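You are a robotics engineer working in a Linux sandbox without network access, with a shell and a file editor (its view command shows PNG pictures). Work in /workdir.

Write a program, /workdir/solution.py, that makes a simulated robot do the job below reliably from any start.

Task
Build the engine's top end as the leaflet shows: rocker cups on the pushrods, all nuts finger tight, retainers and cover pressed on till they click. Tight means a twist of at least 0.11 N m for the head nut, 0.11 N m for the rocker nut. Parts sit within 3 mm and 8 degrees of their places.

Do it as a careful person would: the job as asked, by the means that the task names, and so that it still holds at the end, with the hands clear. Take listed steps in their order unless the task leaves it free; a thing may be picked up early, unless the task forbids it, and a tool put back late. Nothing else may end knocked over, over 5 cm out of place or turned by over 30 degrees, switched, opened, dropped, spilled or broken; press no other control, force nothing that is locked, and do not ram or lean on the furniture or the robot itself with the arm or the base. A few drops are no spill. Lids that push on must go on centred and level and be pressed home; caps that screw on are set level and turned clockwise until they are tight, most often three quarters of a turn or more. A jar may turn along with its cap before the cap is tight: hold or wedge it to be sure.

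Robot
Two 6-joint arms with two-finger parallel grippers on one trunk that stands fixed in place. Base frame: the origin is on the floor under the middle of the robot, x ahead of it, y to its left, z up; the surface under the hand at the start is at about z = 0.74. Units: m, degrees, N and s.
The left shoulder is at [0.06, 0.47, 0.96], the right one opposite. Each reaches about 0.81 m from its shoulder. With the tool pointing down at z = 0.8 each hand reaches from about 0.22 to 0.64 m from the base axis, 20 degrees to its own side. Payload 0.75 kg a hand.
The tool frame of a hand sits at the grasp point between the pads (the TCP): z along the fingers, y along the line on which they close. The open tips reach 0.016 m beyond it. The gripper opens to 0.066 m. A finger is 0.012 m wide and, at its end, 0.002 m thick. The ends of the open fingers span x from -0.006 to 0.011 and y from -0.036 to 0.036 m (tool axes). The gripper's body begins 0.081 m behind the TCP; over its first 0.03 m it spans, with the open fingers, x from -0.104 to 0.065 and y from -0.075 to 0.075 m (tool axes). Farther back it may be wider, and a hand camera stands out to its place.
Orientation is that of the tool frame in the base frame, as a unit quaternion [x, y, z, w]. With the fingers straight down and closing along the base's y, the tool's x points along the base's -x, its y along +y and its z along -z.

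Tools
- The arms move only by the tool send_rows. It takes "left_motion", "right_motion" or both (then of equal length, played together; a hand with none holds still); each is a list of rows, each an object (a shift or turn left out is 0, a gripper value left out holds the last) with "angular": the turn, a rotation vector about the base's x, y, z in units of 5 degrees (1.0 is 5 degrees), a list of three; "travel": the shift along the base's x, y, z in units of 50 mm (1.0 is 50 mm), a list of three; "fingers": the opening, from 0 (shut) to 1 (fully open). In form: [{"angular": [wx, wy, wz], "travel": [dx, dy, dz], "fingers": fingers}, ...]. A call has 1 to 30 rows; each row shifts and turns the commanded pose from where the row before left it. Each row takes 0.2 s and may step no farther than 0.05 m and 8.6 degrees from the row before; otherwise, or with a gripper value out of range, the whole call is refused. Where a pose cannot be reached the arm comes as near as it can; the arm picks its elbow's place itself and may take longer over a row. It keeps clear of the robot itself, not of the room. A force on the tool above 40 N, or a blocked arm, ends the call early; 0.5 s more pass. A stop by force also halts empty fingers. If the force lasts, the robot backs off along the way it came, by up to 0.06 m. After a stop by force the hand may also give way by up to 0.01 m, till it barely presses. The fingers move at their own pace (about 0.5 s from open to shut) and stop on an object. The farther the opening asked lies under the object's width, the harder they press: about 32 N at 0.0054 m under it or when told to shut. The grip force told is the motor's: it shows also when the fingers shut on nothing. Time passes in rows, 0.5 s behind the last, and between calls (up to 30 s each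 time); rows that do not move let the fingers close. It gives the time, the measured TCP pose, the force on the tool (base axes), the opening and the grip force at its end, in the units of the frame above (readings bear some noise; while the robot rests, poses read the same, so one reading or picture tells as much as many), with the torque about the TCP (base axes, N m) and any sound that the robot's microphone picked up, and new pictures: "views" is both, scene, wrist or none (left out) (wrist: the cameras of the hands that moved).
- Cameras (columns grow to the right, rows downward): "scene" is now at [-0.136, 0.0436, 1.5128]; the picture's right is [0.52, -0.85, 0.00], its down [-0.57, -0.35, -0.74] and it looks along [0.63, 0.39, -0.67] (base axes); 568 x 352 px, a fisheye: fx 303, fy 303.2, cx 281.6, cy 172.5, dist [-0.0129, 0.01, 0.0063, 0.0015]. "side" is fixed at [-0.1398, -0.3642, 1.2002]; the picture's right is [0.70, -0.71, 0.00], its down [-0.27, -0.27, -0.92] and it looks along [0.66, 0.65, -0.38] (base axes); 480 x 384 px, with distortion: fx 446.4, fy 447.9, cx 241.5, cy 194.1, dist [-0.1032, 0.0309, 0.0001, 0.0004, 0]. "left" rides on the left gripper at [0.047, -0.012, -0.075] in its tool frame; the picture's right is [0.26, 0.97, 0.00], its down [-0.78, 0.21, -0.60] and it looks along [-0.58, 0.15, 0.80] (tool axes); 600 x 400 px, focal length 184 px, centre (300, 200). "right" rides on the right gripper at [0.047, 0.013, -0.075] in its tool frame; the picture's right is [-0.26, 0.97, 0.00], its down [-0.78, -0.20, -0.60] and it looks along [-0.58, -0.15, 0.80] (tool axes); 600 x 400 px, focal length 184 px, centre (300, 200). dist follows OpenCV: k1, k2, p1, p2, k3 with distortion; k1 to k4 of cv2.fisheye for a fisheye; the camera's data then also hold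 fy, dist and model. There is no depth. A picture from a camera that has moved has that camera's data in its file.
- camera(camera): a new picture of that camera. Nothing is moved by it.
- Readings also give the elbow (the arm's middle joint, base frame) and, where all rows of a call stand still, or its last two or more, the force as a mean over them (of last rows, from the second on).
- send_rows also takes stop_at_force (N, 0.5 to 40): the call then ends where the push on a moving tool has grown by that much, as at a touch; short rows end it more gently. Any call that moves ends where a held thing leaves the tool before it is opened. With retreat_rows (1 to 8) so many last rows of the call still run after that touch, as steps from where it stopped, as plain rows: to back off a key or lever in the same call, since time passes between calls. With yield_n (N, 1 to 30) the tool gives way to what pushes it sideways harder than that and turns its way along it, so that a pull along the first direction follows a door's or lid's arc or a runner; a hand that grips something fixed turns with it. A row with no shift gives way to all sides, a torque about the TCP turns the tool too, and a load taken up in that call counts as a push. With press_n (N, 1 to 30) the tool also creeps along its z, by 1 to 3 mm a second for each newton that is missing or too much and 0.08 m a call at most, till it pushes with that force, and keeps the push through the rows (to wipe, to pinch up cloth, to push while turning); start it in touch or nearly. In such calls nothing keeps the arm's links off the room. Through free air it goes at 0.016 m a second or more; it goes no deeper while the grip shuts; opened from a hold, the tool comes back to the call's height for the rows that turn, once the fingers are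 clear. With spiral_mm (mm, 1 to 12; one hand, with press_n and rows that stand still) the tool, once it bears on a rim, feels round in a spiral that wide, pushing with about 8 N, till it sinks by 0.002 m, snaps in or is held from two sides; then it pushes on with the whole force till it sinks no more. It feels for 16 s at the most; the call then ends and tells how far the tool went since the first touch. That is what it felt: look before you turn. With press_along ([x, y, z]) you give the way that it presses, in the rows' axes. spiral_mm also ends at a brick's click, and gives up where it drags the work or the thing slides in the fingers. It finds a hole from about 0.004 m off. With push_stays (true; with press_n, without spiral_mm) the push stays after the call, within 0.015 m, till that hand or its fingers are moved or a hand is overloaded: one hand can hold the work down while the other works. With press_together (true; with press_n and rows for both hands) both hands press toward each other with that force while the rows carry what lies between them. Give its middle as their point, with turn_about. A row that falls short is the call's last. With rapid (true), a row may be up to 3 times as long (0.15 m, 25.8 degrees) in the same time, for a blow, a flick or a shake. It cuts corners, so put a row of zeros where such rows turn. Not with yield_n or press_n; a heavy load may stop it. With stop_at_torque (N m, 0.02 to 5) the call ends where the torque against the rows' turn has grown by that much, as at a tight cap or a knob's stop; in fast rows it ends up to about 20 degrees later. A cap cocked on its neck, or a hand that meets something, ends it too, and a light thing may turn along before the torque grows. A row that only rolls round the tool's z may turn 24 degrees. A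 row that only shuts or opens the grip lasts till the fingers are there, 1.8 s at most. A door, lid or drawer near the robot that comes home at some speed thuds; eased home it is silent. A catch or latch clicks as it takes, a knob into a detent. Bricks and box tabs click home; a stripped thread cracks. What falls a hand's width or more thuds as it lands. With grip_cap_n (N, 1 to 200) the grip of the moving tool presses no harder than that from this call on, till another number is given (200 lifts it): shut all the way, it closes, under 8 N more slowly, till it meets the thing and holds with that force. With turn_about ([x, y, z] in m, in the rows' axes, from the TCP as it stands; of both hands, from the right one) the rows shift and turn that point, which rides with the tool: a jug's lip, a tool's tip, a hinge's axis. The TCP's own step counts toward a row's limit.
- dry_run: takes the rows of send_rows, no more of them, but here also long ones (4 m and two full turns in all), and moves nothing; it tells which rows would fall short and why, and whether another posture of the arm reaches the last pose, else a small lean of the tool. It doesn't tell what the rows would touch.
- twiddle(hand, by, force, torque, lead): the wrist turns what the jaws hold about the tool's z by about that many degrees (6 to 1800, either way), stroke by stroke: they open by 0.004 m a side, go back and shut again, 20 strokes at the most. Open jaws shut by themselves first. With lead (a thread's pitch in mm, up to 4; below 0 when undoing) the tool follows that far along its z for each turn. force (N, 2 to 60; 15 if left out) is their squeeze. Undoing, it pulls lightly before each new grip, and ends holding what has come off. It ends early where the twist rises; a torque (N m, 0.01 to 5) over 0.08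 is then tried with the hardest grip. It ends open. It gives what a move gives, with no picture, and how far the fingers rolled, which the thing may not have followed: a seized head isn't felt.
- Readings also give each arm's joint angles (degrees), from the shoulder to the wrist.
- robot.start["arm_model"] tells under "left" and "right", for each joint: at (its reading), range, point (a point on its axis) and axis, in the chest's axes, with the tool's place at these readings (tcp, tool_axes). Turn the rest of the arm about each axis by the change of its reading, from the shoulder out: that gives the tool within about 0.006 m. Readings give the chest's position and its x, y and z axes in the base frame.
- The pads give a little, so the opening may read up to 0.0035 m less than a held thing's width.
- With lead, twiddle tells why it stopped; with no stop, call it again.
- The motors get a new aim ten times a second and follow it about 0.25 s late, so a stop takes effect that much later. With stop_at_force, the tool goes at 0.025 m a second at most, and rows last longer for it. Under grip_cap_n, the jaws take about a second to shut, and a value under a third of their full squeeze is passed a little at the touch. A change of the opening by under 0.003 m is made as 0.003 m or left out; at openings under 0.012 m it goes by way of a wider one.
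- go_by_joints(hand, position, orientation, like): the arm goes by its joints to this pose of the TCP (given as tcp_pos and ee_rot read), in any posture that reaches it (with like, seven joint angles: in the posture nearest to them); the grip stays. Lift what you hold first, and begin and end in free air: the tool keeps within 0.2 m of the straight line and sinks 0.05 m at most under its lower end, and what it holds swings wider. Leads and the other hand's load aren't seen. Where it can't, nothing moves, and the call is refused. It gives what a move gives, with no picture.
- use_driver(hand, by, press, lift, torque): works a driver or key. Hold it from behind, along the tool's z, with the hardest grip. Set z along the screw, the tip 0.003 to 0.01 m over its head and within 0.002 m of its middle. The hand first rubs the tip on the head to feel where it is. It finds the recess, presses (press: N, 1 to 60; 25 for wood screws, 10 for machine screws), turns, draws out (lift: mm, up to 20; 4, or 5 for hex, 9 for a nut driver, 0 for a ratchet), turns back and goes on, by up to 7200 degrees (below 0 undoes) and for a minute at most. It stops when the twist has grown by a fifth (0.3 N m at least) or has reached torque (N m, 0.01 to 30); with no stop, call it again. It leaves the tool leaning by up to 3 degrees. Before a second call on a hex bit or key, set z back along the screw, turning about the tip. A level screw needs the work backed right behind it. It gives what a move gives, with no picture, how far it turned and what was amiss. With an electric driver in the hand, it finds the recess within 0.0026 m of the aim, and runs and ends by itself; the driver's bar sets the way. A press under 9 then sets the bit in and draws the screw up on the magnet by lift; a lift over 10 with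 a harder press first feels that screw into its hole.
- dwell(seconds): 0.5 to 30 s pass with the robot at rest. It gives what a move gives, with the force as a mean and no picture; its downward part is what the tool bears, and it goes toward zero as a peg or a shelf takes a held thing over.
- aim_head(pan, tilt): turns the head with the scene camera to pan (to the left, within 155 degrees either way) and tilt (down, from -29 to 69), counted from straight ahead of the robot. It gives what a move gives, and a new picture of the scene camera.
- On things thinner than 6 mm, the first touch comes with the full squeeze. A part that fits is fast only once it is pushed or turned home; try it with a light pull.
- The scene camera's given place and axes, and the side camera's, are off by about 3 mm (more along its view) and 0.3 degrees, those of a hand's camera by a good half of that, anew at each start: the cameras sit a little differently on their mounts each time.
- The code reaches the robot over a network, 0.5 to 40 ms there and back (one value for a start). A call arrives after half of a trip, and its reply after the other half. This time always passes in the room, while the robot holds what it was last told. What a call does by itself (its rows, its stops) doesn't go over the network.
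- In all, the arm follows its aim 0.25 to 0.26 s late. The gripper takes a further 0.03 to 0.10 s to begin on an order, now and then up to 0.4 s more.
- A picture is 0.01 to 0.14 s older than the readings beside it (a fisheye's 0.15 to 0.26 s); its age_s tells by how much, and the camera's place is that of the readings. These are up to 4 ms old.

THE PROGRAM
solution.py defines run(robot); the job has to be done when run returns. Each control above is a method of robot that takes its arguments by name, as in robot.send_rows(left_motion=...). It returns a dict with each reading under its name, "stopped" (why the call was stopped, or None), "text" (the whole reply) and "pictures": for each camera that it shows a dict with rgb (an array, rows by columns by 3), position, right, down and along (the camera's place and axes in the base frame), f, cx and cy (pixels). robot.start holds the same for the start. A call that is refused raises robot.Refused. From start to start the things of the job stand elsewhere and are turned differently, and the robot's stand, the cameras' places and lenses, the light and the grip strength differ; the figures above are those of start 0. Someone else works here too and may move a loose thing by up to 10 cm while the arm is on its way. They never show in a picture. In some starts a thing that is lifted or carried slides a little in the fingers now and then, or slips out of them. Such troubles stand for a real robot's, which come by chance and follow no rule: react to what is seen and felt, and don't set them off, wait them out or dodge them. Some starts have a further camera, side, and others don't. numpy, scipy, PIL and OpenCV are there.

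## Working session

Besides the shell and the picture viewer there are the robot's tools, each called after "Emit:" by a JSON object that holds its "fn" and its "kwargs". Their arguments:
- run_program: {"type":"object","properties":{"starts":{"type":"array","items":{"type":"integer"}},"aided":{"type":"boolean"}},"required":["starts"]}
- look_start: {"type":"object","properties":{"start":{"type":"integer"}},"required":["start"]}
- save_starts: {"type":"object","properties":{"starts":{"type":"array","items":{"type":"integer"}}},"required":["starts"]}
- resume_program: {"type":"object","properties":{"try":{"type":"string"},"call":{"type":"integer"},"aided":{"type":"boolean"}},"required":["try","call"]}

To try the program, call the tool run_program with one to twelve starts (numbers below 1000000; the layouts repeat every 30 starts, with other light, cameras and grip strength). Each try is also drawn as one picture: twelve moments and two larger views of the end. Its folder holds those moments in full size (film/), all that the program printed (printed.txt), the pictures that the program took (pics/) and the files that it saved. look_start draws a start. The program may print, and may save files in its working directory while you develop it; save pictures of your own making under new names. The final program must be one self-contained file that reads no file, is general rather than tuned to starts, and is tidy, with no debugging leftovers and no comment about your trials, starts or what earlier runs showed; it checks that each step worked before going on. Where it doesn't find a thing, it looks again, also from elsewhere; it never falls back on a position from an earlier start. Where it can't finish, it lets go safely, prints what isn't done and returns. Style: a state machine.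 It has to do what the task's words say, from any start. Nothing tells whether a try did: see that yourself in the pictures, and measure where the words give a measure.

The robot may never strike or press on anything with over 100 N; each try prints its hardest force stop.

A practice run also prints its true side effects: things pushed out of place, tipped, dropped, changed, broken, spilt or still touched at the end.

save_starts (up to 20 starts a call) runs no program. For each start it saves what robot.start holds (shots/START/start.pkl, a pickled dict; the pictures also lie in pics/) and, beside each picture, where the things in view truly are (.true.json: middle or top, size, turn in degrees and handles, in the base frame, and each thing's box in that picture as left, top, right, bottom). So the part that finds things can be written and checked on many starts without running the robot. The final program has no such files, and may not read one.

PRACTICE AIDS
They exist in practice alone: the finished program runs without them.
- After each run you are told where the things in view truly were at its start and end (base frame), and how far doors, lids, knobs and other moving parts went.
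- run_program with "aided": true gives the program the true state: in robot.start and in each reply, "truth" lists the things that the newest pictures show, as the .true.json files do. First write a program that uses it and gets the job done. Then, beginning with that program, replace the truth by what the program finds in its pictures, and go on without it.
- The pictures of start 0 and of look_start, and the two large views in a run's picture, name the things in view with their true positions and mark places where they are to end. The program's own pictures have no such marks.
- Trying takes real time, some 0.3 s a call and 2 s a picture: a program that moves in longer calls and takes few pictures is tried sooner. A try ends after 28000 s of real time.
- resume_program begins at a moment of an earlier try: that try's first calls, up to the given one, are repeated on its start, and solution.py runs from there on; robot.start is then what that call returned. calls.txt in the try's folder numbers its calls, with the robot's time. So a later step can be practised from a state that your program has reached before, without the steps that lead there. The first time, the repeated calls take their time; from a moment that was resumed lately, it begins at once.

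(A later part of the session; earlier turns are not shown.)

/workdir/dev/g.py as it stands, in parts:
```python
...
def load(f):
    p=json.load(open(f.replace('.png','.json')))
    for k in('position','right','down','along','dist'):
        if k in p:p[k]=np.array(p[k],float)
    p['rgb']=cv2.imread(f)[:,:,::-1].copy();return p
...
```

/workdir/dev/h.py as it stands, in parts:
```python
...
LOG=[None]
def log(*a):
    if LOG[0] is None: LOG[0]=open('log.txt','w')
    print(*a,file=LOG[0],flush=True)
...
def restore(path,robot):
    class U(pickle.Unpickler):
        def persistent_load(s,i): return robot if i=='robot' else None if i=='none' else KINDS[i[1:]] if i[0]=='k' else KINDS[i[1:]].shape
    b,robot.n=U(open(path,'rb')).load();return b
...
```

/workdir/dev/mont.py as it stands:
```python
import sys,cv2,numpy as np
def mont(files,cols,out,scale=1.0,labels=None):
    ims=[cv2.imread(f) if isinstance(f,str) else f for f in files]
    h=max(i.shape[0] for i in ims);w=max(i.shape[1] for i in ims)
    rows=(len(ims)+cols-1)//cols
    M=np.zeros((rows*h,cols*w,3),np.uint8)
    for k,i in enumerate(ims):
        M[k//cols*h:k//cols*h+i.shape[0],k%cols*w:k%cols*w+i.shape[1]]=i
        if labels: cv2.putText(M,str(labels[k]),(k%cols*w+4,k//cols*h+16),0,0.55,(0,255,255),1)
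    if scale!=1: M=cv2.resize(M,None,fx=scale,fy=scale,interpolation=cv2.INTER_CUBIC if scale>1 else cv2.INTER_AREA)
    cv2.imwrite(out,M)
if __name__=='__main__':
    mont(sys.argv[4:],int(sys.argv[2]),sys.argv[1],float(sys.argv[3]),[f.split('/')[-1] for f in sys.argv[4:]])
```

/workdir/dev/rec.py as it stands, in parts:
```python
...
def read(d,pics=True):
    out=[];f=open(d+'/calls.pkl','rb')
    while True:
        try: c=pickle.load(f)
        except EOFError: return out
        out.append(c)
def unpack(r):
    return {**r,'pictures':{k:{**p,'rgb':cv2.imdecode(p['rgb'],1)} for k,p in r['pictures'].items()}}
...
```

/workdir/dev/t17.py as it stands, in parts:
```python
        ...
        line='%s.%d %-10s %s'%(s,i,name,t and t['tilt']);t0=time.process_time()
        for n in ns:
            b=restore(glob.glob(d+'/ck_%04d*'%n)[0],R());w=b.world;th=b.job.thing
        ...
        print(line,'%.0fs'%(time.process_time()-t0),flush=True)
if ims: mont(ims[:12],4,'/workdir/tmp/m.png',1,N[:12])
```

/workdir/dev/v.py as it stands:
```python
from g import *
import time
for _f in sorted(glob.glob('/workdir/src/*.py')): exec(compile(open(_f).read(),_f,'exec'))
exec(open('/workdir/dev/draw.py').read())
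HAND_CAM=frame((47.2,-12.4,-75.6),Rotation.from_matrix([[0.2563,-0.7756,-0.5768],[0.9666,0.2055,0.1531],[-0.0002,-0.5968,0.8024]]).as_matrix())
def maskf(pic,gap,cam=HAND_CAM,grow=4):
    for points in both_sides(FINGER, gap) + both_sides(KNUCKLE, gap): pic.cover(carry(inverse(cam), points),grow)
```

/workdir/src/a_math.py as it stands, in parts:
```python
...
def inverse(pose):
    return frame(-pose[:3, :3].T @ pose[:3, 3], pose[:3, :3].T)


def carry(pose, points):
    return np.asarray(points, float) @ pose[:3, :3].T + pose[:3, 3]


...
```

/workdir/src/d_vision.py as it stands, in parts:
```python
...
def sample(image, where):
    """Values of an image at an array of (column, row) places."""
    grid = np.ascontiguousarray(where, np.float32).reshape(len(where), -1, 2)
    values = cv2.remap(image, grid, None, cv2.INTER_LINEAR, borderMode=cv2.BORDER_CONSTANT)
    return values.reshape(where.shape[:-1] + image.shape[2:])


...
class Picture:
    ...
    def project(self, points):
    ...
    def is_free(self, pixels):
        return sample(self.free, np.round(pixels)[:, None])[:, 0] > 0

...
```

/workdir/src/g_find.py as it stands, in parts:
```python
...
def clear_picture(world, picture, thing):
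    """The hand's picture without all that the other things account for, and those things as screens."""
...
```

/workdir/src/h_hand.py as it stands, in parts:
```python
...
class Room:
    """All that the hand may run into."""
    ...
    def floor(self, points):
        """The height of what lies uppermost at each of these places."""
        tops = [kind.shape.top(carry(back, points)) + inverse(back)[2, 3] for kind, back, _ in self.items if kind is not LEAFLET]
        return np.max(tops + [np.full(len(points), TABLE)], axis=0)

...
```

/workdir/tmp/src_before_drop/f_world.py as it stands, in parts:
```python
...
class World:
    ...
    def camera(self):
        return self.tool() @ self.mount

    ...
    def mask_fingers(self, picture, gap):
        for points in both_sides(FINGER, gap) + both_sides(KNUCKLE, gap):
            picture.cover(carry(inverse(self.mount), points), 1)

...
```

```bash
cat /tmp/a.txt /tmp/b.txt
```

```text
1.0 dowel      0 | 0.77   0 r0 d  4 z 0   | 0.77   0 r0 d  4 z 0   | 0.71   0 r0 d  4 z-1   | 0.61  90 r- d 53 z-22  3s
1.1 dowel      0 | 0.54   0 r0 d  4 z-1   | 0.50  90 r1 d 61 z-22  | 0.73   0 r0 d  3 z-1   | 0.96   0 r- d115 z-13  2s
1.2 retainer   0 | 0.85   0 r0 d  3 z-0   | 0.81   0 r0 d  3 z-0   | 0.81   0 r0 d  3 z-0   | 0.94   0 r- d 53 z-0   3s
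1.3 retainer   0 | 0.82   0 r0 d  2 z-0   | 0.83   0 r0 d  2 z-0   | 0.76   0 r0 d  2 z-0   | 0.48   0 r- d151 z 3   3s
1.4 rocker nut None | 0.55  89               | 0.54  90               | 0.60  90               | 0.52  90               3s
1.5 rocker nut 0 | 0.68   1 r0 d  2 z-0   | 0.58   0 r0 d  2 z-0   | 0.68  90 r0 d 78 z-0   | 0.43  96 r- d191 z-10  3s
1.6 head nut   0 | 0.74   1 r0 d  2 z-0   | 0.72   1 r0 d  2 z 0   | 0.63   1 r0 d  2 z-0   | 0.53   0 r- d 61 z 0   4s
1.7 head nut   0 | 0.56   0 r0 d  3 z 0   | 0.64   0 r0 d  2 z 0   | 0.57   0 r0 d  2 z 0   | 0.52   0 r- d147 z 0   4s
1.8 head nut   0 | 0.69   1 r0 d  1 z 0   | 0.61   1 r0 d  1 z 0   | 0.66   1 r0 d  1 z 0   | 0.48  95 r- d152 z-14  4s
1.9 head nut   0 | 0.70   1 r0 d  1 z-0   | 0.67   1 r0 d  2 z-0   | 0.62   1 r0 d  2 z 0   | 0.60  91 r- d144 z-11  4s
1.10 spring     0 | 0.53   1 r0 d  2 z-0   | 0.63  90 r0 d 66 z-2   | 0.79   0 r0 d  2 z-0   | 0.59   0 r- d 69 z-0   3s
1.11 spring     90 | 0.68  90 r0 d  4 z-1   | 0.56  90 r0 d  1 z-1   | 0.60  90 r0 d  2 z-1   | 0.78 176 r5 d 68 z-4   20s
1.12 rocker     0 | 0.88 176 r0 d  1 z-1   | 0.72 176 r0 d  1 z-1   | 0.85 176 r0 d  2 z-1   | 0.82 177 r0 d 50 z-1   64s
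1.13 rocker     0 | 0.93 177 r1 d  1 z-1   | 0.82 177 r1 d  1 z-1   | 0.90 176 r0 d  1 z-1   | 0.51  90 r0 d143 z30   54s
1.14 pushrod    0 | 0.48  89 r2 d 75 z-18  | 0.53  90 r0 d103 z-62  | 0.51  90 r0 d107 z-52  | 0.56  90 r5 d 85 z-52  21s
1.15 pushrod    90 | 0.57  90 r- d299 z-10  | 0.80  90 r0 d  3 z-0   | 0.84  90 r0 d  3 z-0   | 0.00  -1 r3            54s
1.16 gasket     0 | 0.31   0 r5 d 13 z 7   | 0.91   1 r- d  3 z 2   | 0.56   7 r6 d  3 z 9   | 0.59  90 r- d 22 z50   114s
1.17 cover      None | 0.92   1               | 0.88   1               | 0.81   1               | 0.87   1               65s
2.0 dowel      90 | 0.54  90 r- d 24 z-17  | 0.57  90 r- d 23 z-17  | 0.41  90 r0 d 24 z-17  | 0.51  90 r- d 24 z-17  3s
2.1 dowel      91 | 0.50  90 r- d 68 z-17  | 0.53  90 r- d  8 z-0   | 0.49  90 r- d 68 z-17  | 0.92   1 r- d145 z-8   2s
2.2 retainer   0 | 0.87   1 r0 d  6 z-0   | 0.87   0 r0 d  7 z-0   | 0.80   0 r0 d  7 z-0   | 0.88   0 r- d 57 z-0   3s
2.3 retainer   None | 0.83   1               | 0.84   0               | 0.82   0               | 0.98   0               3s
2.4 rocker nut 0 | 0.66   0 r- d 66 z-0   | 0.63   0 r- d 66 z-0   | 0.60   0 r- d 66 z-0   | 0.72   0 r- d 66 z-0   3s
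2.5 rocker nut None | 0.58   0               | 0.76   0               | 0.66   0               | 0.66   0               3s
2.6 head nut   0 | 0.45   1 r0 d  6 z 0   | 0.47   1 r0 d  6 z-0   | 0.47   0 r0 d  6 z-0   | 0.61  96 r- d144 z-13  4s
2.7 head nut   0 | 0.66   1 r0 d  7 z-0   | 0.52   0 r0 d  7 z 0   | 0.53   0 r0 d  7 z-0   | 0.44  96 r- d141 z-13  5s
2.8 head nut   0 | 0.61   1 r- d  6 z-0   | 0.48   0 r0 d  6 z 0   | 0.49   0 r0 d  6 z 0   | 0.54  96 r- d 87 z-13  4s
2.9 head nut   0 | 0.71   1 r6 d  7 z-0   | 0.55   0 r0 d  6 z 0   | 0.51   0 r0 d  6 z-0   | 0.67  90 r- d120 z-11  4s
2.10 spring     90 | 0.59  90 r0 d  6 z-1   | 0.54   0 r0 d 94 z 1   | 0.52   0 r0 d 95 z 1   | 0.51  90 r- d246 z-11  4s
2.11 spring     0 | 0.53   0 r0 d  7 z-0   | 0.67   1 r0 d  8 z-0   | 0.58   0 r0 d 10 z-0   | 0.82 176 r3 d 73 z-5   19s
2.12 rocker     0 | 0.85 177 r0 d  7 z-1   | 0.74   1 r1 d  7 z 1   | 0.72 176 r2 d  8 z-1   | 0.81 177 r1 d 52 z-1   64s
3.0 dowel      0 | 0.64   0 r0 d  3 z 0   | 0.72   0 r0 d  3 z 0   | 0.64   0 r0 d  2 z 0   | 0.45  90 r- d 50 z-22  2s
3.1 dowel      52 | 0.54   0 r0 d  3 z 5   | 0.50  90 r1 d 82 z-17  | 0.41  90 r0 d 45 z-17  | 0.95   0 r- d136 z-7   3s
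3.2 retainer   0 | 0.84   0 r0 d  4 z 1   | 0.83   0 r0 d  4 z 1   | 0.83   0 r0 d  4 z 1   | 0.83   0 r- d 52 z 1   3s
3.3 retainer   None | 0.80   0               | 0.77   0               | 0.80   0               | 0.96   0               3s
3.4 rocker nut None | 0.70   0               | 0.54   0               | 0.65   0               | 0.63   0               3s
3.5 rocker nut 0 | 0.81   1 r0 d  3 z-0   | 0.58   0 r0 d 78 z 0   | 0.70   0 r0 d 77 z 0   | 0.76   0 r- d235 z 4   3s
3.6 head nut   0 | 0.68   1 r0 d  3 z 0   | 0.71   0 r0 d  3 z 0   | 0.67   0 r0 d  3 z-0   | 0.52   0 r- d148 z11   4s
3.7 head nut   0 | 0.73   1 r0 d  4 z 1   | 0.61   1 r0 d  4 z 1   | 0.59  95 r0 d184 z-13  | 0.59   0 r- d149 z 1   4s
3.8 head nut   0 | 0.60   1 r- d  4 z 1   | 0.67   1 r0 d  3 z 1   | 0.59   0 r1 d  3 z 1   | 0.60  96 r- d 85 z-2   4s
3.9 head nut   0 | 0.61   0 r1 d  4 z 1   | 0.55   0 r1 d  3 z 1   | 0.61   0 r0 d  3 z 1   | 0.65  91 r- d163 z-11  4s
3.10 spring     0 | 0.73   1 r1 d  5 z 1   | 0.72   1 r0 d  6 z 1   | 0.73   1 r0 d  6 z 1   | 0.53   0 r- d 51 z 1   3s
3.11 spring     0 | 0.65   2 r0 d  4 z 6   | 0.66   1 r1 d  5 z 6   | 0.74   2 r0 d  4 z 6   | 0.80 176 r- d 67 z-4   18s
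3.12 rocker     0 | 0.93 176 r0 d  4 z 0   | 0.80 177 r3 d  4 z 0   | 0.93 176 r2 d  3 z 0   | 0.79 176 r0 d 52 z 0   52s
3.13 pushrod    95 | 0.59  90 r0 d 64 z19   | 0.67  90 r0 d  3 z-3   | 0.70  90 r0 d  4 z 4   | 0.60  90 r0 d  3 z14   35s
3.14 pushrod    99 | 0.53  90 r- d179 z-8   | 0.66  90 r- d189 z24   | 0.54  90 r- d187 z20   | 0.26   2 r- d190 z35   76s
3.15 gasket     0 | 0.87   2 r- d  4 z 3   | 0.91   1 r5 d  4 z 1   | 0.90   1 r- d  4 z 2   | 0.66  90 r4 d  9 z47   119s
3.16 cover      None | 0.85  91               | 0.67   4               | 0.80  89               | 0.66  90               107s
4.0 dowel      0 | 0.52  90 r7 d 46 z-15  | 0.51  90 r- d 46 z-15  | 0.43  90 r- d 46 z-15  | 0.46  90 r- d 45 z-15  2s
4.1 dowel      90 | 0.66  90 r0 d  1 z-0   | 0.57  90 r0 d  2 z-0   | 0.44  90 r- d191 z26   | 0.91   1 r- d257 z10   3s
4.2 retainer   0 | 0.91   0 r0 d  2 z 1   | 0.83   0 r0 d  3 z 1   | 0.81   0 r0 d  3 z 1   | 0.80   0 r- d 51 z 1   3s
4.3 rocker nut None | 0.57   0               | 0.66   0               | 0.64   0               | 0.69   0               3s
4.4 rocker nut 0 | 0.71   0 r0 d  1 z 1   | 0.69   0 r0 d  1 z 1   | 0.68   0 r0 d 62 z 1   | 0.41  95 r- d237 z-10  4s
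4.5 head nut   0 | 0.76   1 r0 d  3 z 1   | 0.65   1 r0 d  3 z 1   | 0.65   1 r0 d  3 z 1   | 0.61  96 r- d121 z-13  4s
4.6 head nut   91 | 0.40   0 r1 d207 z 4   | 0.41  96 r0 d  3 z 0   | 0.50  96 r2 d  1 z 0   | 0.49   0 r- d174 z 4   5s
4.7 head nut   0 | 0.61   0 r0 d  3 z 1   | 0.68   1 r0 d  3 z 1   | 0.63   1 r0 d  4 z 1   | 0.52   0 r- d134 z 1   4s
4.8 head nut   0 | 0.78   0 r0 d  4 z 1   | 0.70   1 r0 d  4 z 1   | 0.62   1 r1 d  4 z 1   | 0.67  90 r- d128 z-11  4s
4.9 spring     0 | 0.65  91 r0 d 90 z-1   | 0.68   1 r0 d  2 z 1   | 0.75   1 r5 d  2 z 6   | 0.64  91 r- d 91 z-0   3s
4.10 spring     0 | 0.61   0 r0 d  3 z 1   | 0.63   0 r- d  3 z 1   | 0.62   1 r- d  1 z 1   | 0.79 177 r3 d 63 z-4   24s
4.11 rocker     0 | 0.92 177 r0 d  2 z 0   | 0.78 176 r1 d  3 z 0   | 0.84 176 r1 d  2 z 0   | 0.83 176 r1 d 43 z 0   66s
```

```bash
kill -- -$(cat /tmp/bash_jobs.1000/80103d6abf80/pid) 2>/dev/null; cd /workdir/dev; sed -i 's/for n in ns:/for n in ns[:3]:/; s/mont(ims\[:12\],4/mont(ims[:9],3/; s/N\[:12\]/N[:9]/' t17.py; python3 t17.py 2 0,1,10
```

```text
2.0 dowel      90 | 0.54  90 r- d 24 z-17  | 0.57  90 r- d 23 z-17  | 0.41  90 r0 d 24 z-17  2s
2.1 dowel      91 | 0.50  90 r- d 68 z-17  | 0.53  90 r- d  8 z-0   | 0.49  90 r- d 68 z-17  2s
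2.10 spring     90 | 0.59  90 r0 d  6 z-1   | 0.54   0 r0 d 94 z 1   | 0.52   0 r0 d 95 z 1   2s
```

View /workdir/tmp/m.png

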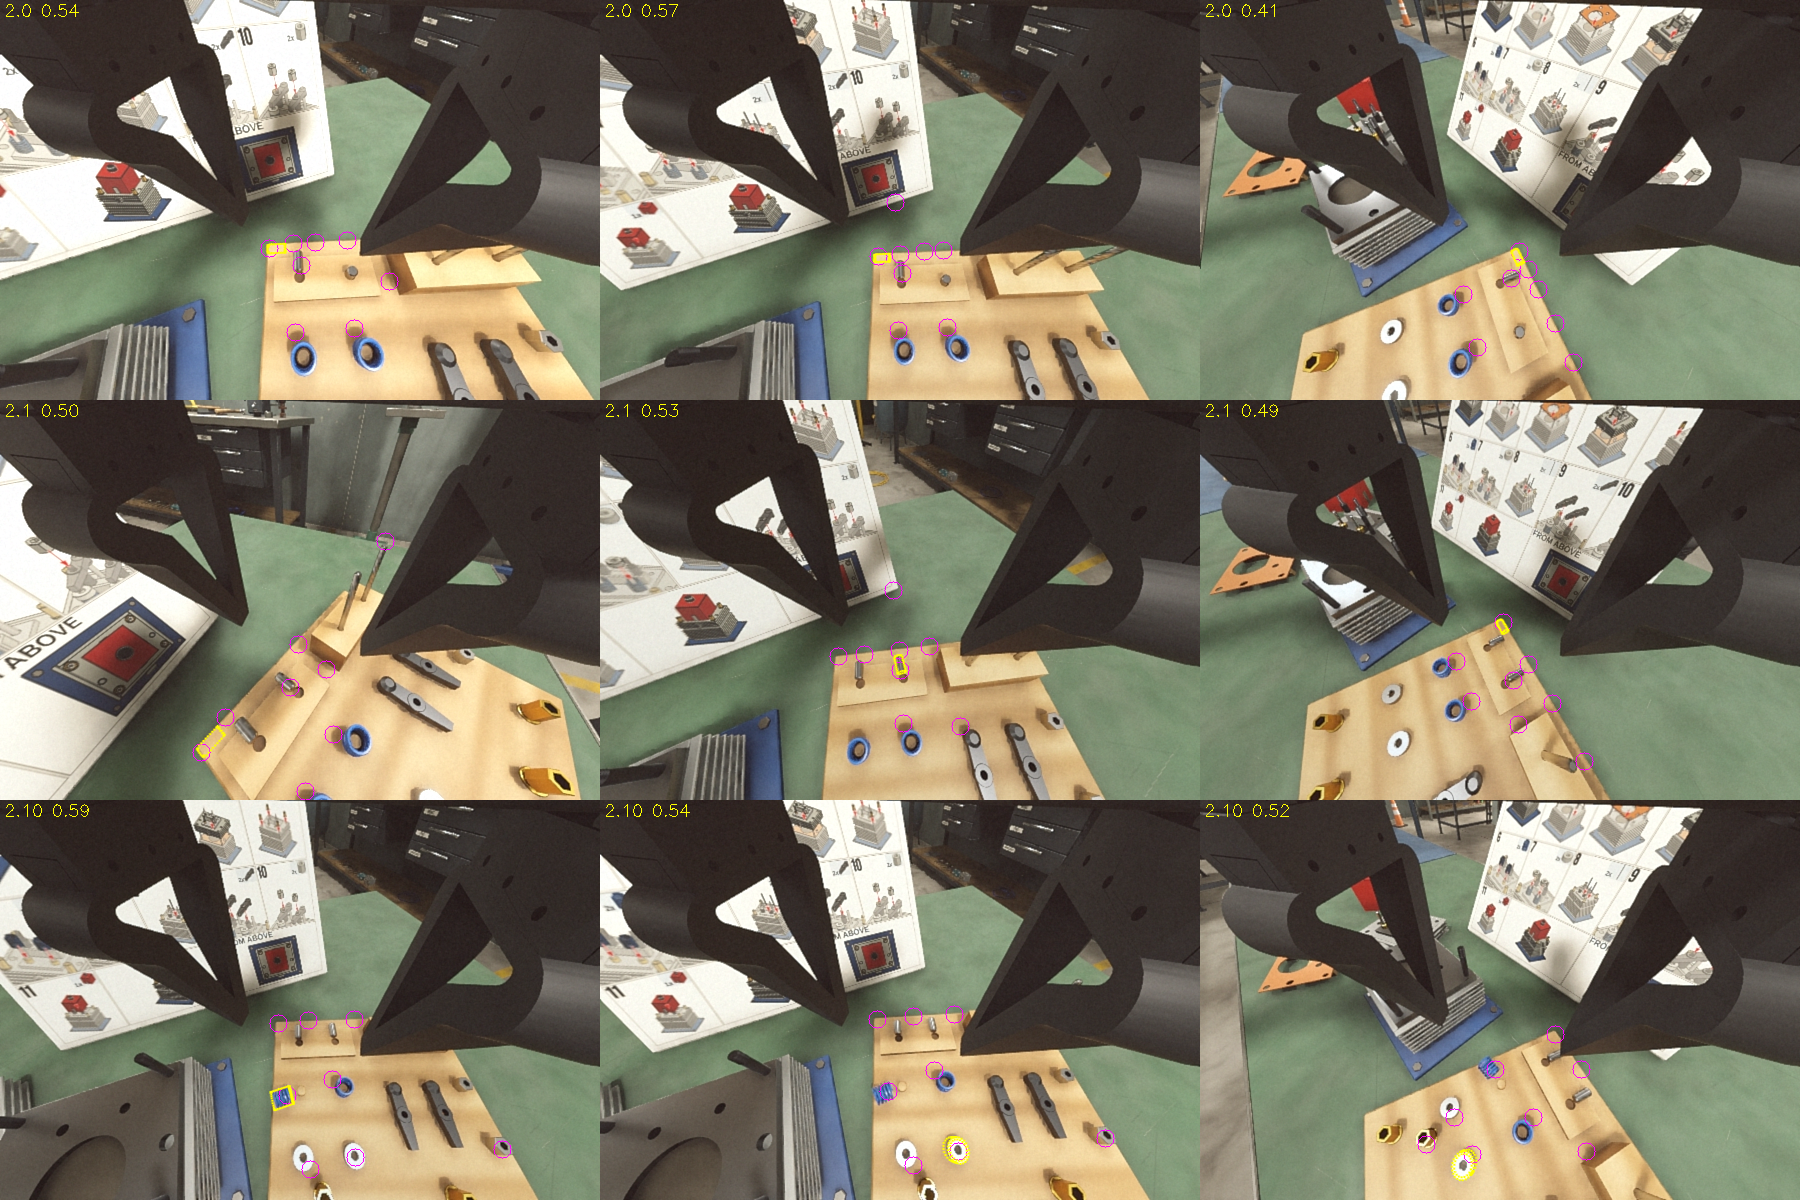

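```bash
cd /workdir/dev; python3 - <<'E'
from h import *
from mont import mont
ims=[];N=[]
for s,idx,k in ((2,1,1),(3,13,1),(4,6,1),(1,15,1)):
    d='/workdir/runs/039_start%d'%s;D=pickle.load(open(d+'/drops.pkl','rb'));c=read(d)
    name,ns,t,at,home=D[idx];n=ns[k]
    pic=Picture(unpack(c[n][2])['pictures']['left'])
    back=cv2.medianBlur(pic.rgb,41).astype(np.float32)
    lv=np.log(pic.colour+12)-np.log(back+12)
    ch=np.hypot(lv[...,0]-lv[...,1],lv[...,2]-lv[...,1])
    f=lambda a:np.dstack([np.clip(a*255,0,255).astype(np.uint8)]*3)[::-1,::-1][130:].copy()
    ims+= [pic.rgb[::-1,::-1,::-1][130:].copy(),f(ch/0.35),f(abs(lv[...,1])/0.8)];N+=[name,'chroma','bright']
mont(ims,3,'/workdir/tmp/m.png',1,N)
E
```

```text
(no output)
```

View /workdir/tmp/m.png

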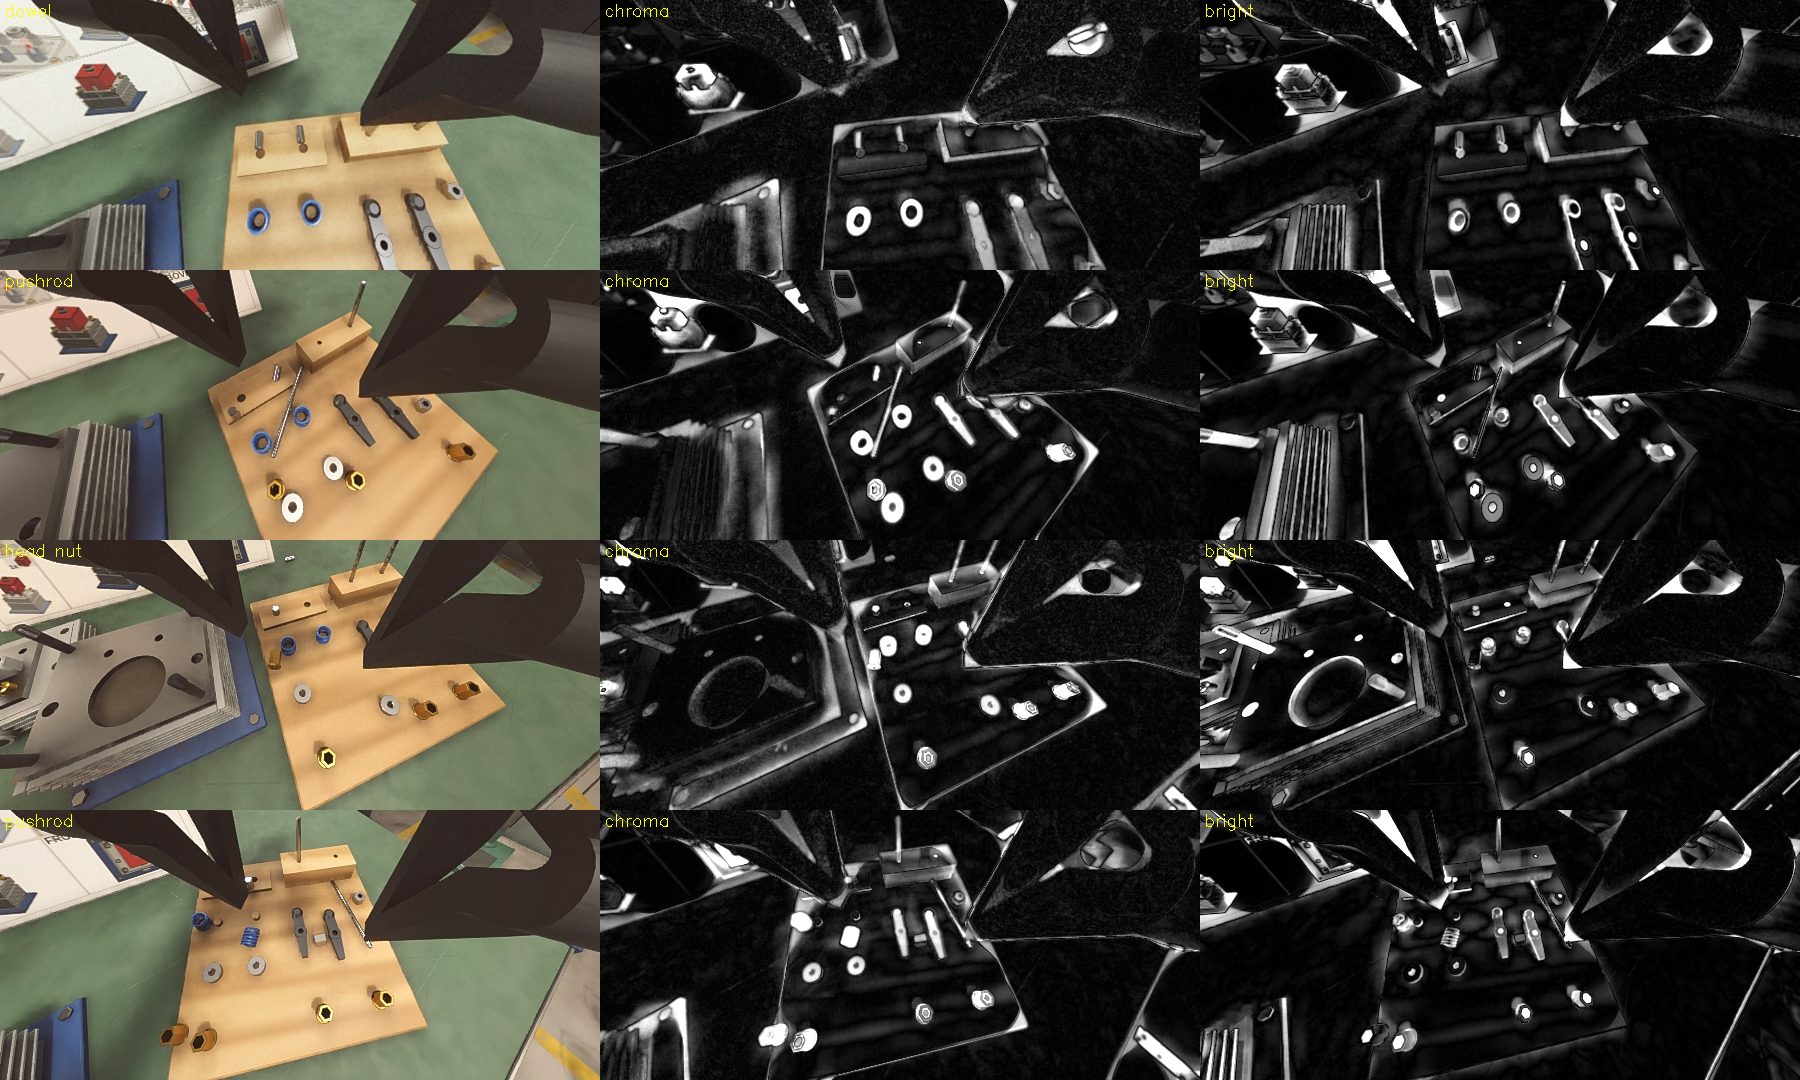

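```bash
cd /workdir/dev; python3 - <<'E'
from h import *
from mont import mont
import h
h.LOG[0]=open('/dev/null','w')
class R: Refused=Exception
ims=[];N=[]
for s,idx,k in ((2,1,1),(3,13,1),(4,6,1),(1,15,1),(2,0,0),(4,1,1)):
    d='/workdir/runs/039_start%d'%s;D=pickle.load(open(d+'/drops.pkl','rb'));c=read(d)
    name,ns,t,at,home=D[idx];n=ns[k]
    b=restore(glob.glob(d+'/ck_%04d*'%n)[0],R());w=b.world;th=b.job.thing
    pic=Picture(unpack(c[n][2])['pictures']['left']);w.mask_fingers(pic,b.arm.gap)
    p2,sc=clear_picture(w,pic,th)
    places=np.mgrid[-260:261:4.0, -260:261:4.0, 0:1].reshape(3, -1).T + at[:3,3];places[:,2]=Room(w,[th]).floor(places)
    seen=carry(inverse(w.camera()),places);px=pic.project(seen);ok=p2.is_free(px)&(seen[:,2]>40)
    lv=np.log(pic.colour+12);ch=lv[...,::2]-lv[...,1:2]
    v=sample(ch,px[:,None])[:,0]
    tb=np.median(v[ok&(places[:,2]<741)&(norm(places-at[:3,3]*(1,1,0)-(0,0,740),axis=1)<200)],axis=0);wd=np.median(v[ok&(abs(places[:,2]-750)<2)],axis=0)
    print(tb,wd,wd-tb)
    u=wd-tb;a=np.clip((ch-tb)@u/(u@u),-0.15,1.35);dist=norm(ch-tb-a[...,None]*u,axis=2)
    f=lambda a:np.dstack([np.clip(a*255,0,255).astype(np.uint8)]*3)[::-1,::-1][130:].copy()
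    ims+= [pic.rgb[::-1,::-1,::-1][130:].copy(),f(dist/0.25),f(dist/0.25*p2.free+0.2*(1-p2.free))];N+=[name,'chroma','free']
mont(ims,3,'/workdir/tmp/m.png',1,N)
E
```

```text
[-0.12 -0.21] [ 0.16 -0.31] [ 0.28 -0.1 ]
[-0.07 -0.24] [ 0.24 -0.37] [ 0.32 -0.14]
[-0.06 -0.24] [ 0.24 -0.39] [ 0.31 -0.15]
[-0.1  -0.22] [ 0.21 -0.34] [ 0.31 -0.12]
[-0.12 -0.21] [ 0.16 -0.32] [ 0.29 -0.1 ]
[-0.07 -0.24] [ 0.24 -0.38] [ 0.31 -0.14]
```

View /workdir/tmp/m.png

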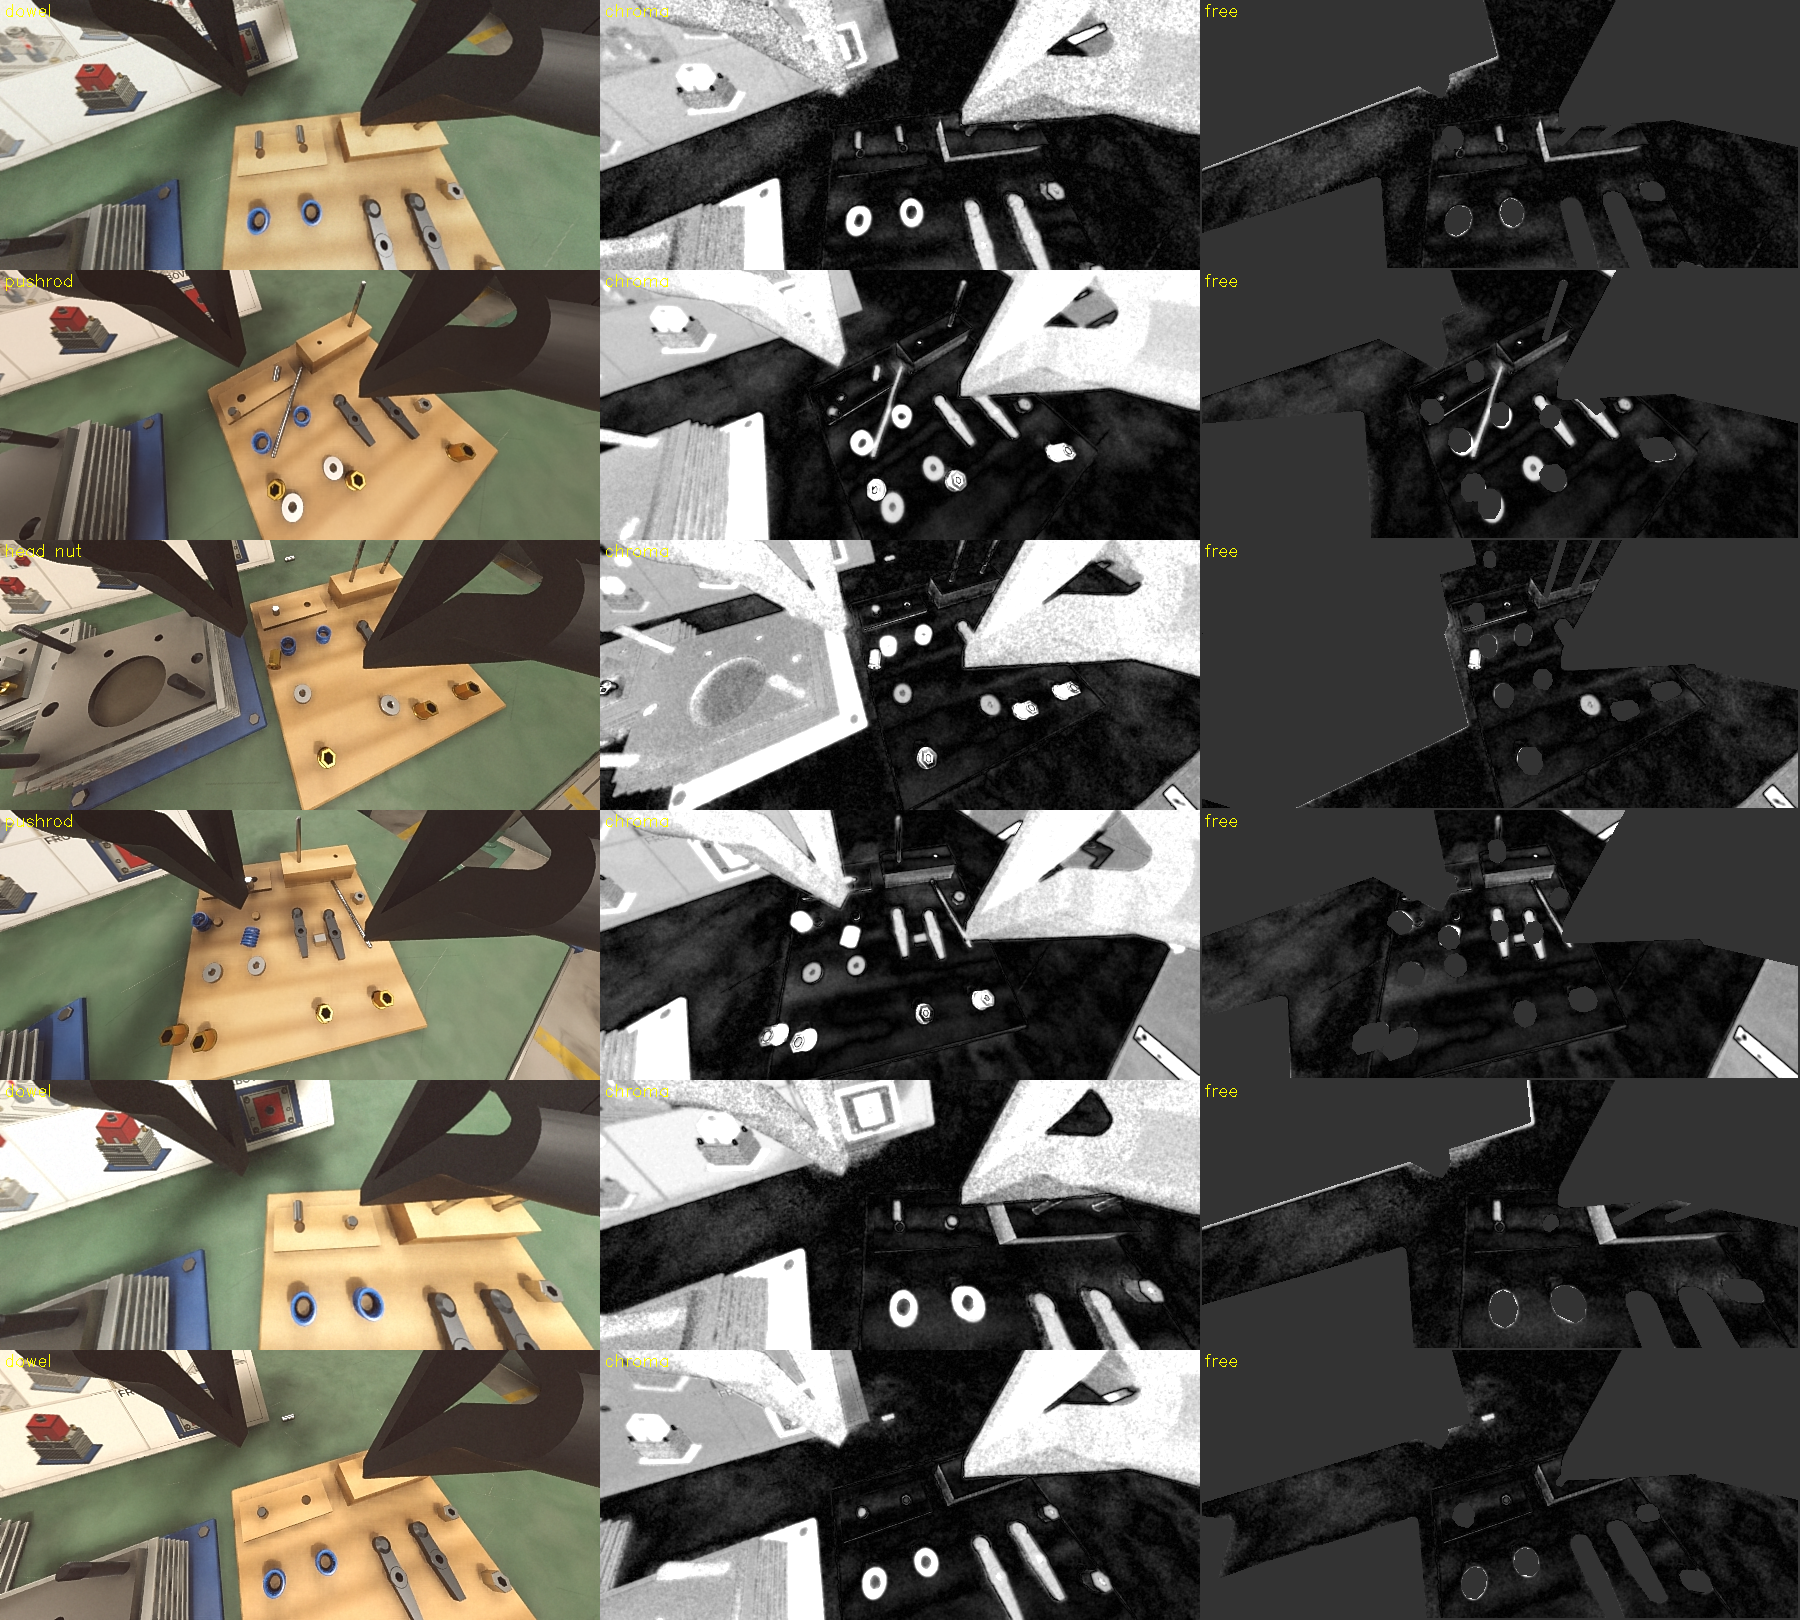

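```bash
cd /workdir/dev; python3 - <<'E'
from h import *
from mont import mont
import h
h.LOG[0]=open('/dev/null','w')
class R: Refused=Exception
ims=[];N=[]
def crop(d,n,place,r=45):
    r0=unpack(read(d)[n][2]);pic=Picture(r0['pictures']['left'])
    u=pic.project(carry(inverse(pic.pose),place)).astype(int)
    im=cv2.copyMakeBorder(pic.rgb[:,:,::-1],r,r,r,r,0)
    u=np.clip(u,0,(599,399));im=im[u[1]:u[1]+2*r,u[0]:u[0]+2*r]
    ims.append(cv2.resize((255*(im/255.)**.7).astype(np.uint8),(400,400),interpolation=cv2.INTER_CUBIC)[::-1,::-1].copy());N.append(n)
d='/workdir/runs/037_start63';c=read(d)
for n in range(462,490):
    if c[n][2].get('pictures',{}).get('left') and len(ims)<8: crop(d,n,(484,39,758),40)
for n in (453,454,456,457): crop(d,n,(477,-10,758+30*(n==457)),55)
mont(ims,4,'/workdir/tmp/m.png',1,N)
E
```

```text
Traceback (most recent call last):
  File "<stdin>", line 16, in <module>
  File "<stdin>", line 8, in crop
KeyError: 'left'
```

View /workdir/tmp/m.png

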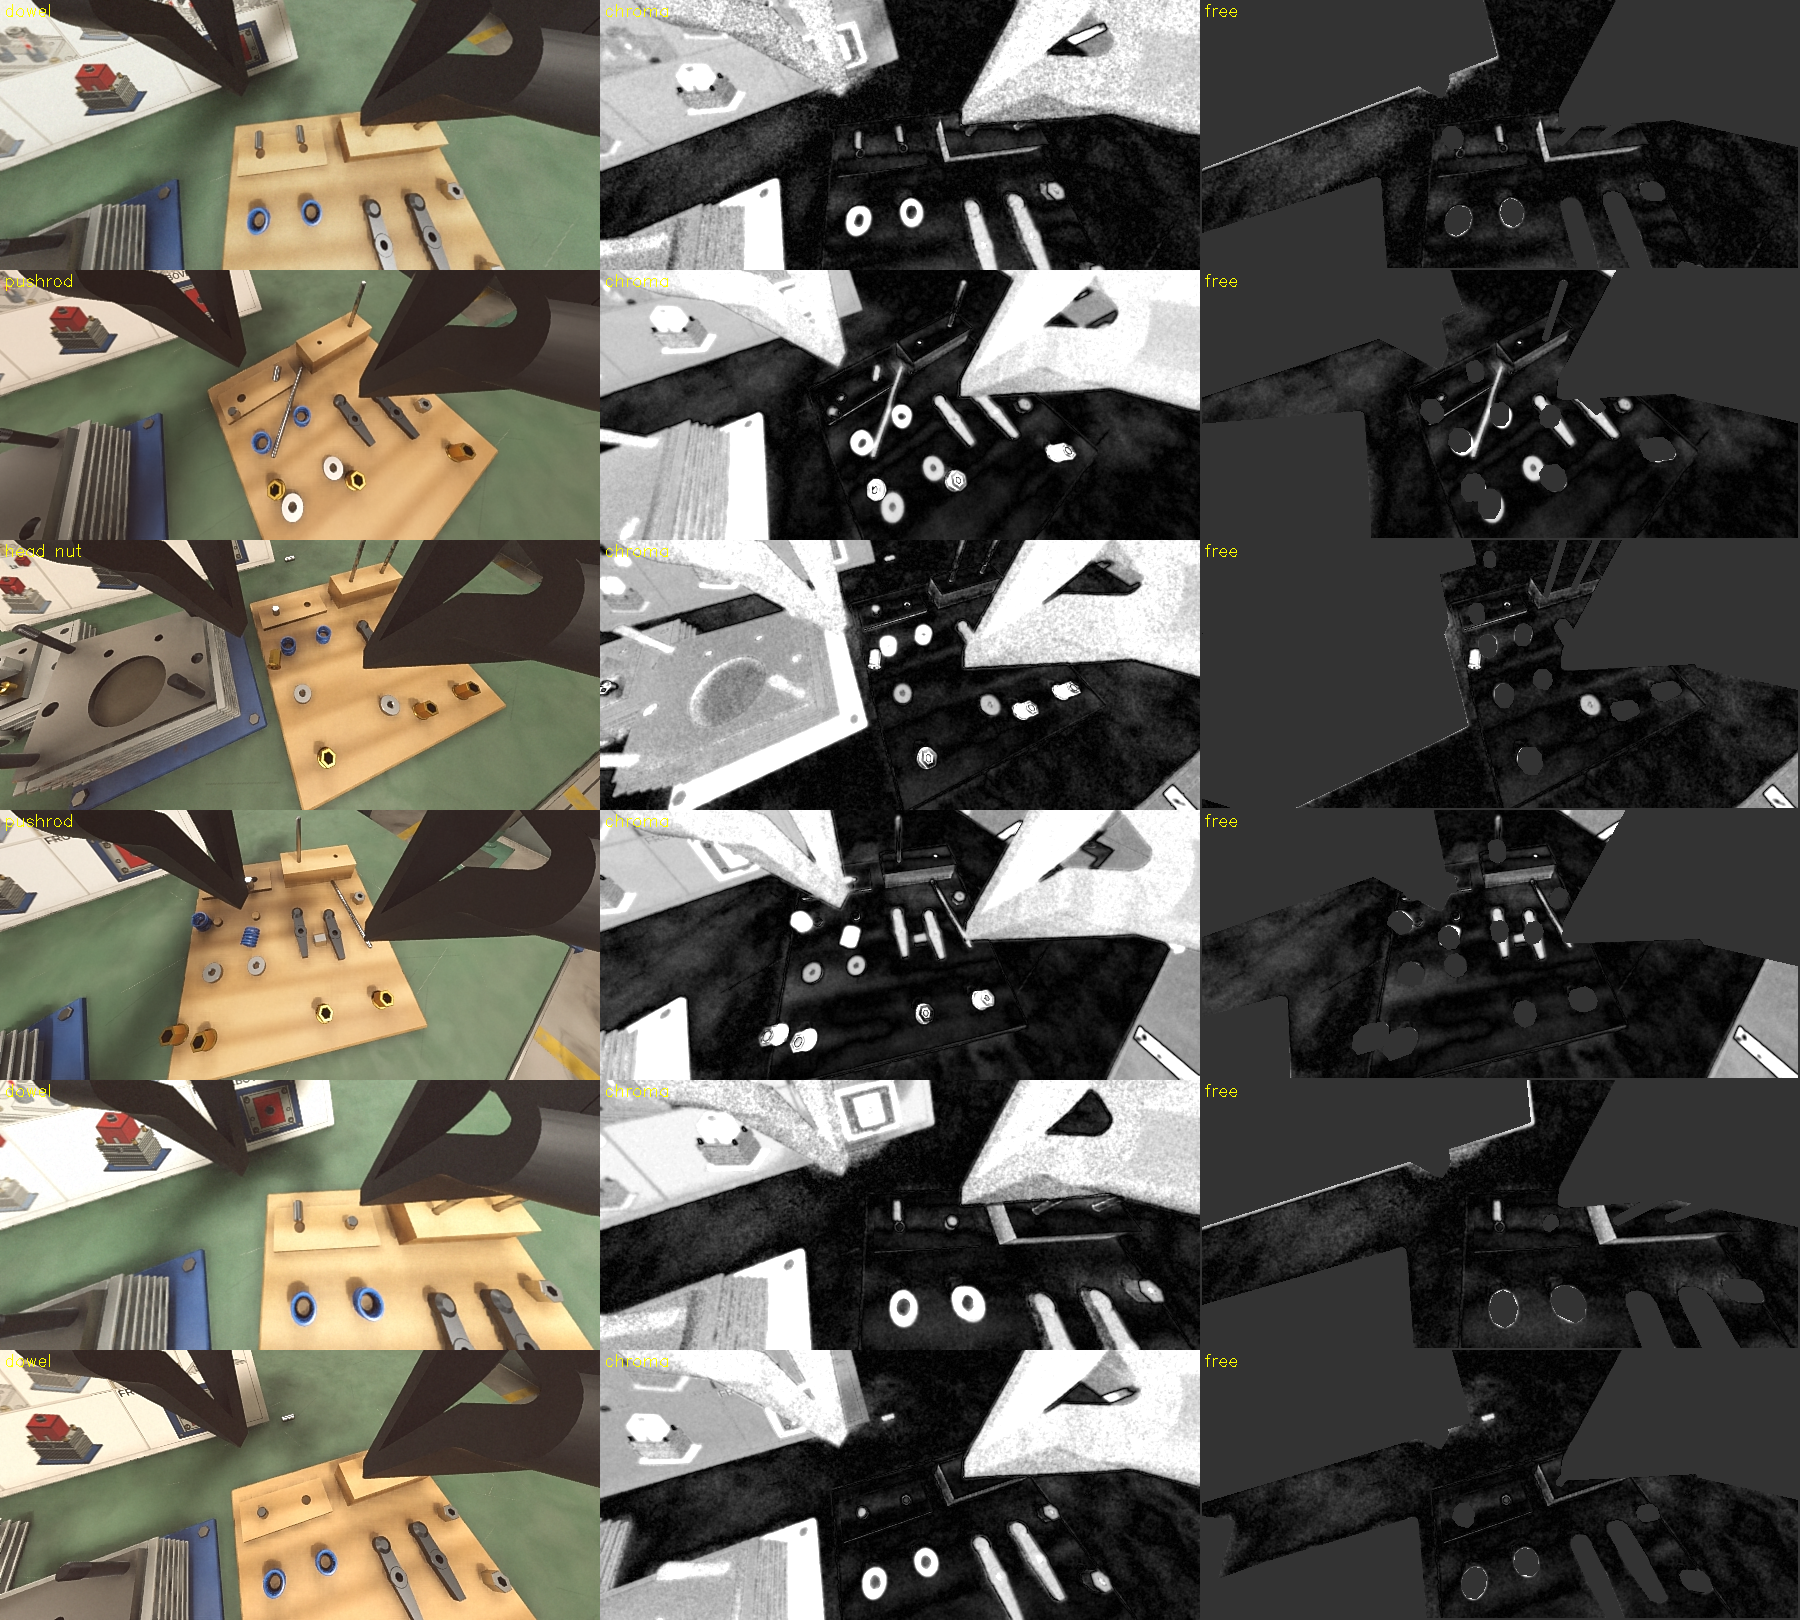

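```bash
cd /workdir/dev; cat > crop.py <<'E'
from h import *
from mont import mont
ims=[];N=[]
def crop(c,n,place,r=45,size=300):
    if not c[n][2].get('pictures',{}).get('left'): return
    pic=Picture(unpack(c[n][2])['pictures']['left'])
    u=pic.project(carry(inverse(pic.pose),place)).astype(int)
    im=cv2.copyMakeBorder(pic.rgb[:,:,::-1],r,r,r,r,0)
    u=np.clip(u,0,(599,399));im=im[u[1]:u[1]+2*r,u[0]:u[0]+2*r]
    ims.append(cv2.resize((255*(im/255.)**.7).astype(np.uint8),(size,size),interpolation=cv2.INTER_CUBIC)[::-1,::-1].copy());N.append(n)
def show(cols=4): mont(ims,cols,'/workdir/tmp/m.png',1,N)
E
python3 - <<'E'
from crop import *
c=read('/workdir/runs/037_start63')
for n in range(462,490):
    if len(ims)<8: crop(c,n,(484,39,758),45)
for n in (453,454): crop(c,n,(477,-10,758),55)
show(5)
E
```

```text
(no output)
```

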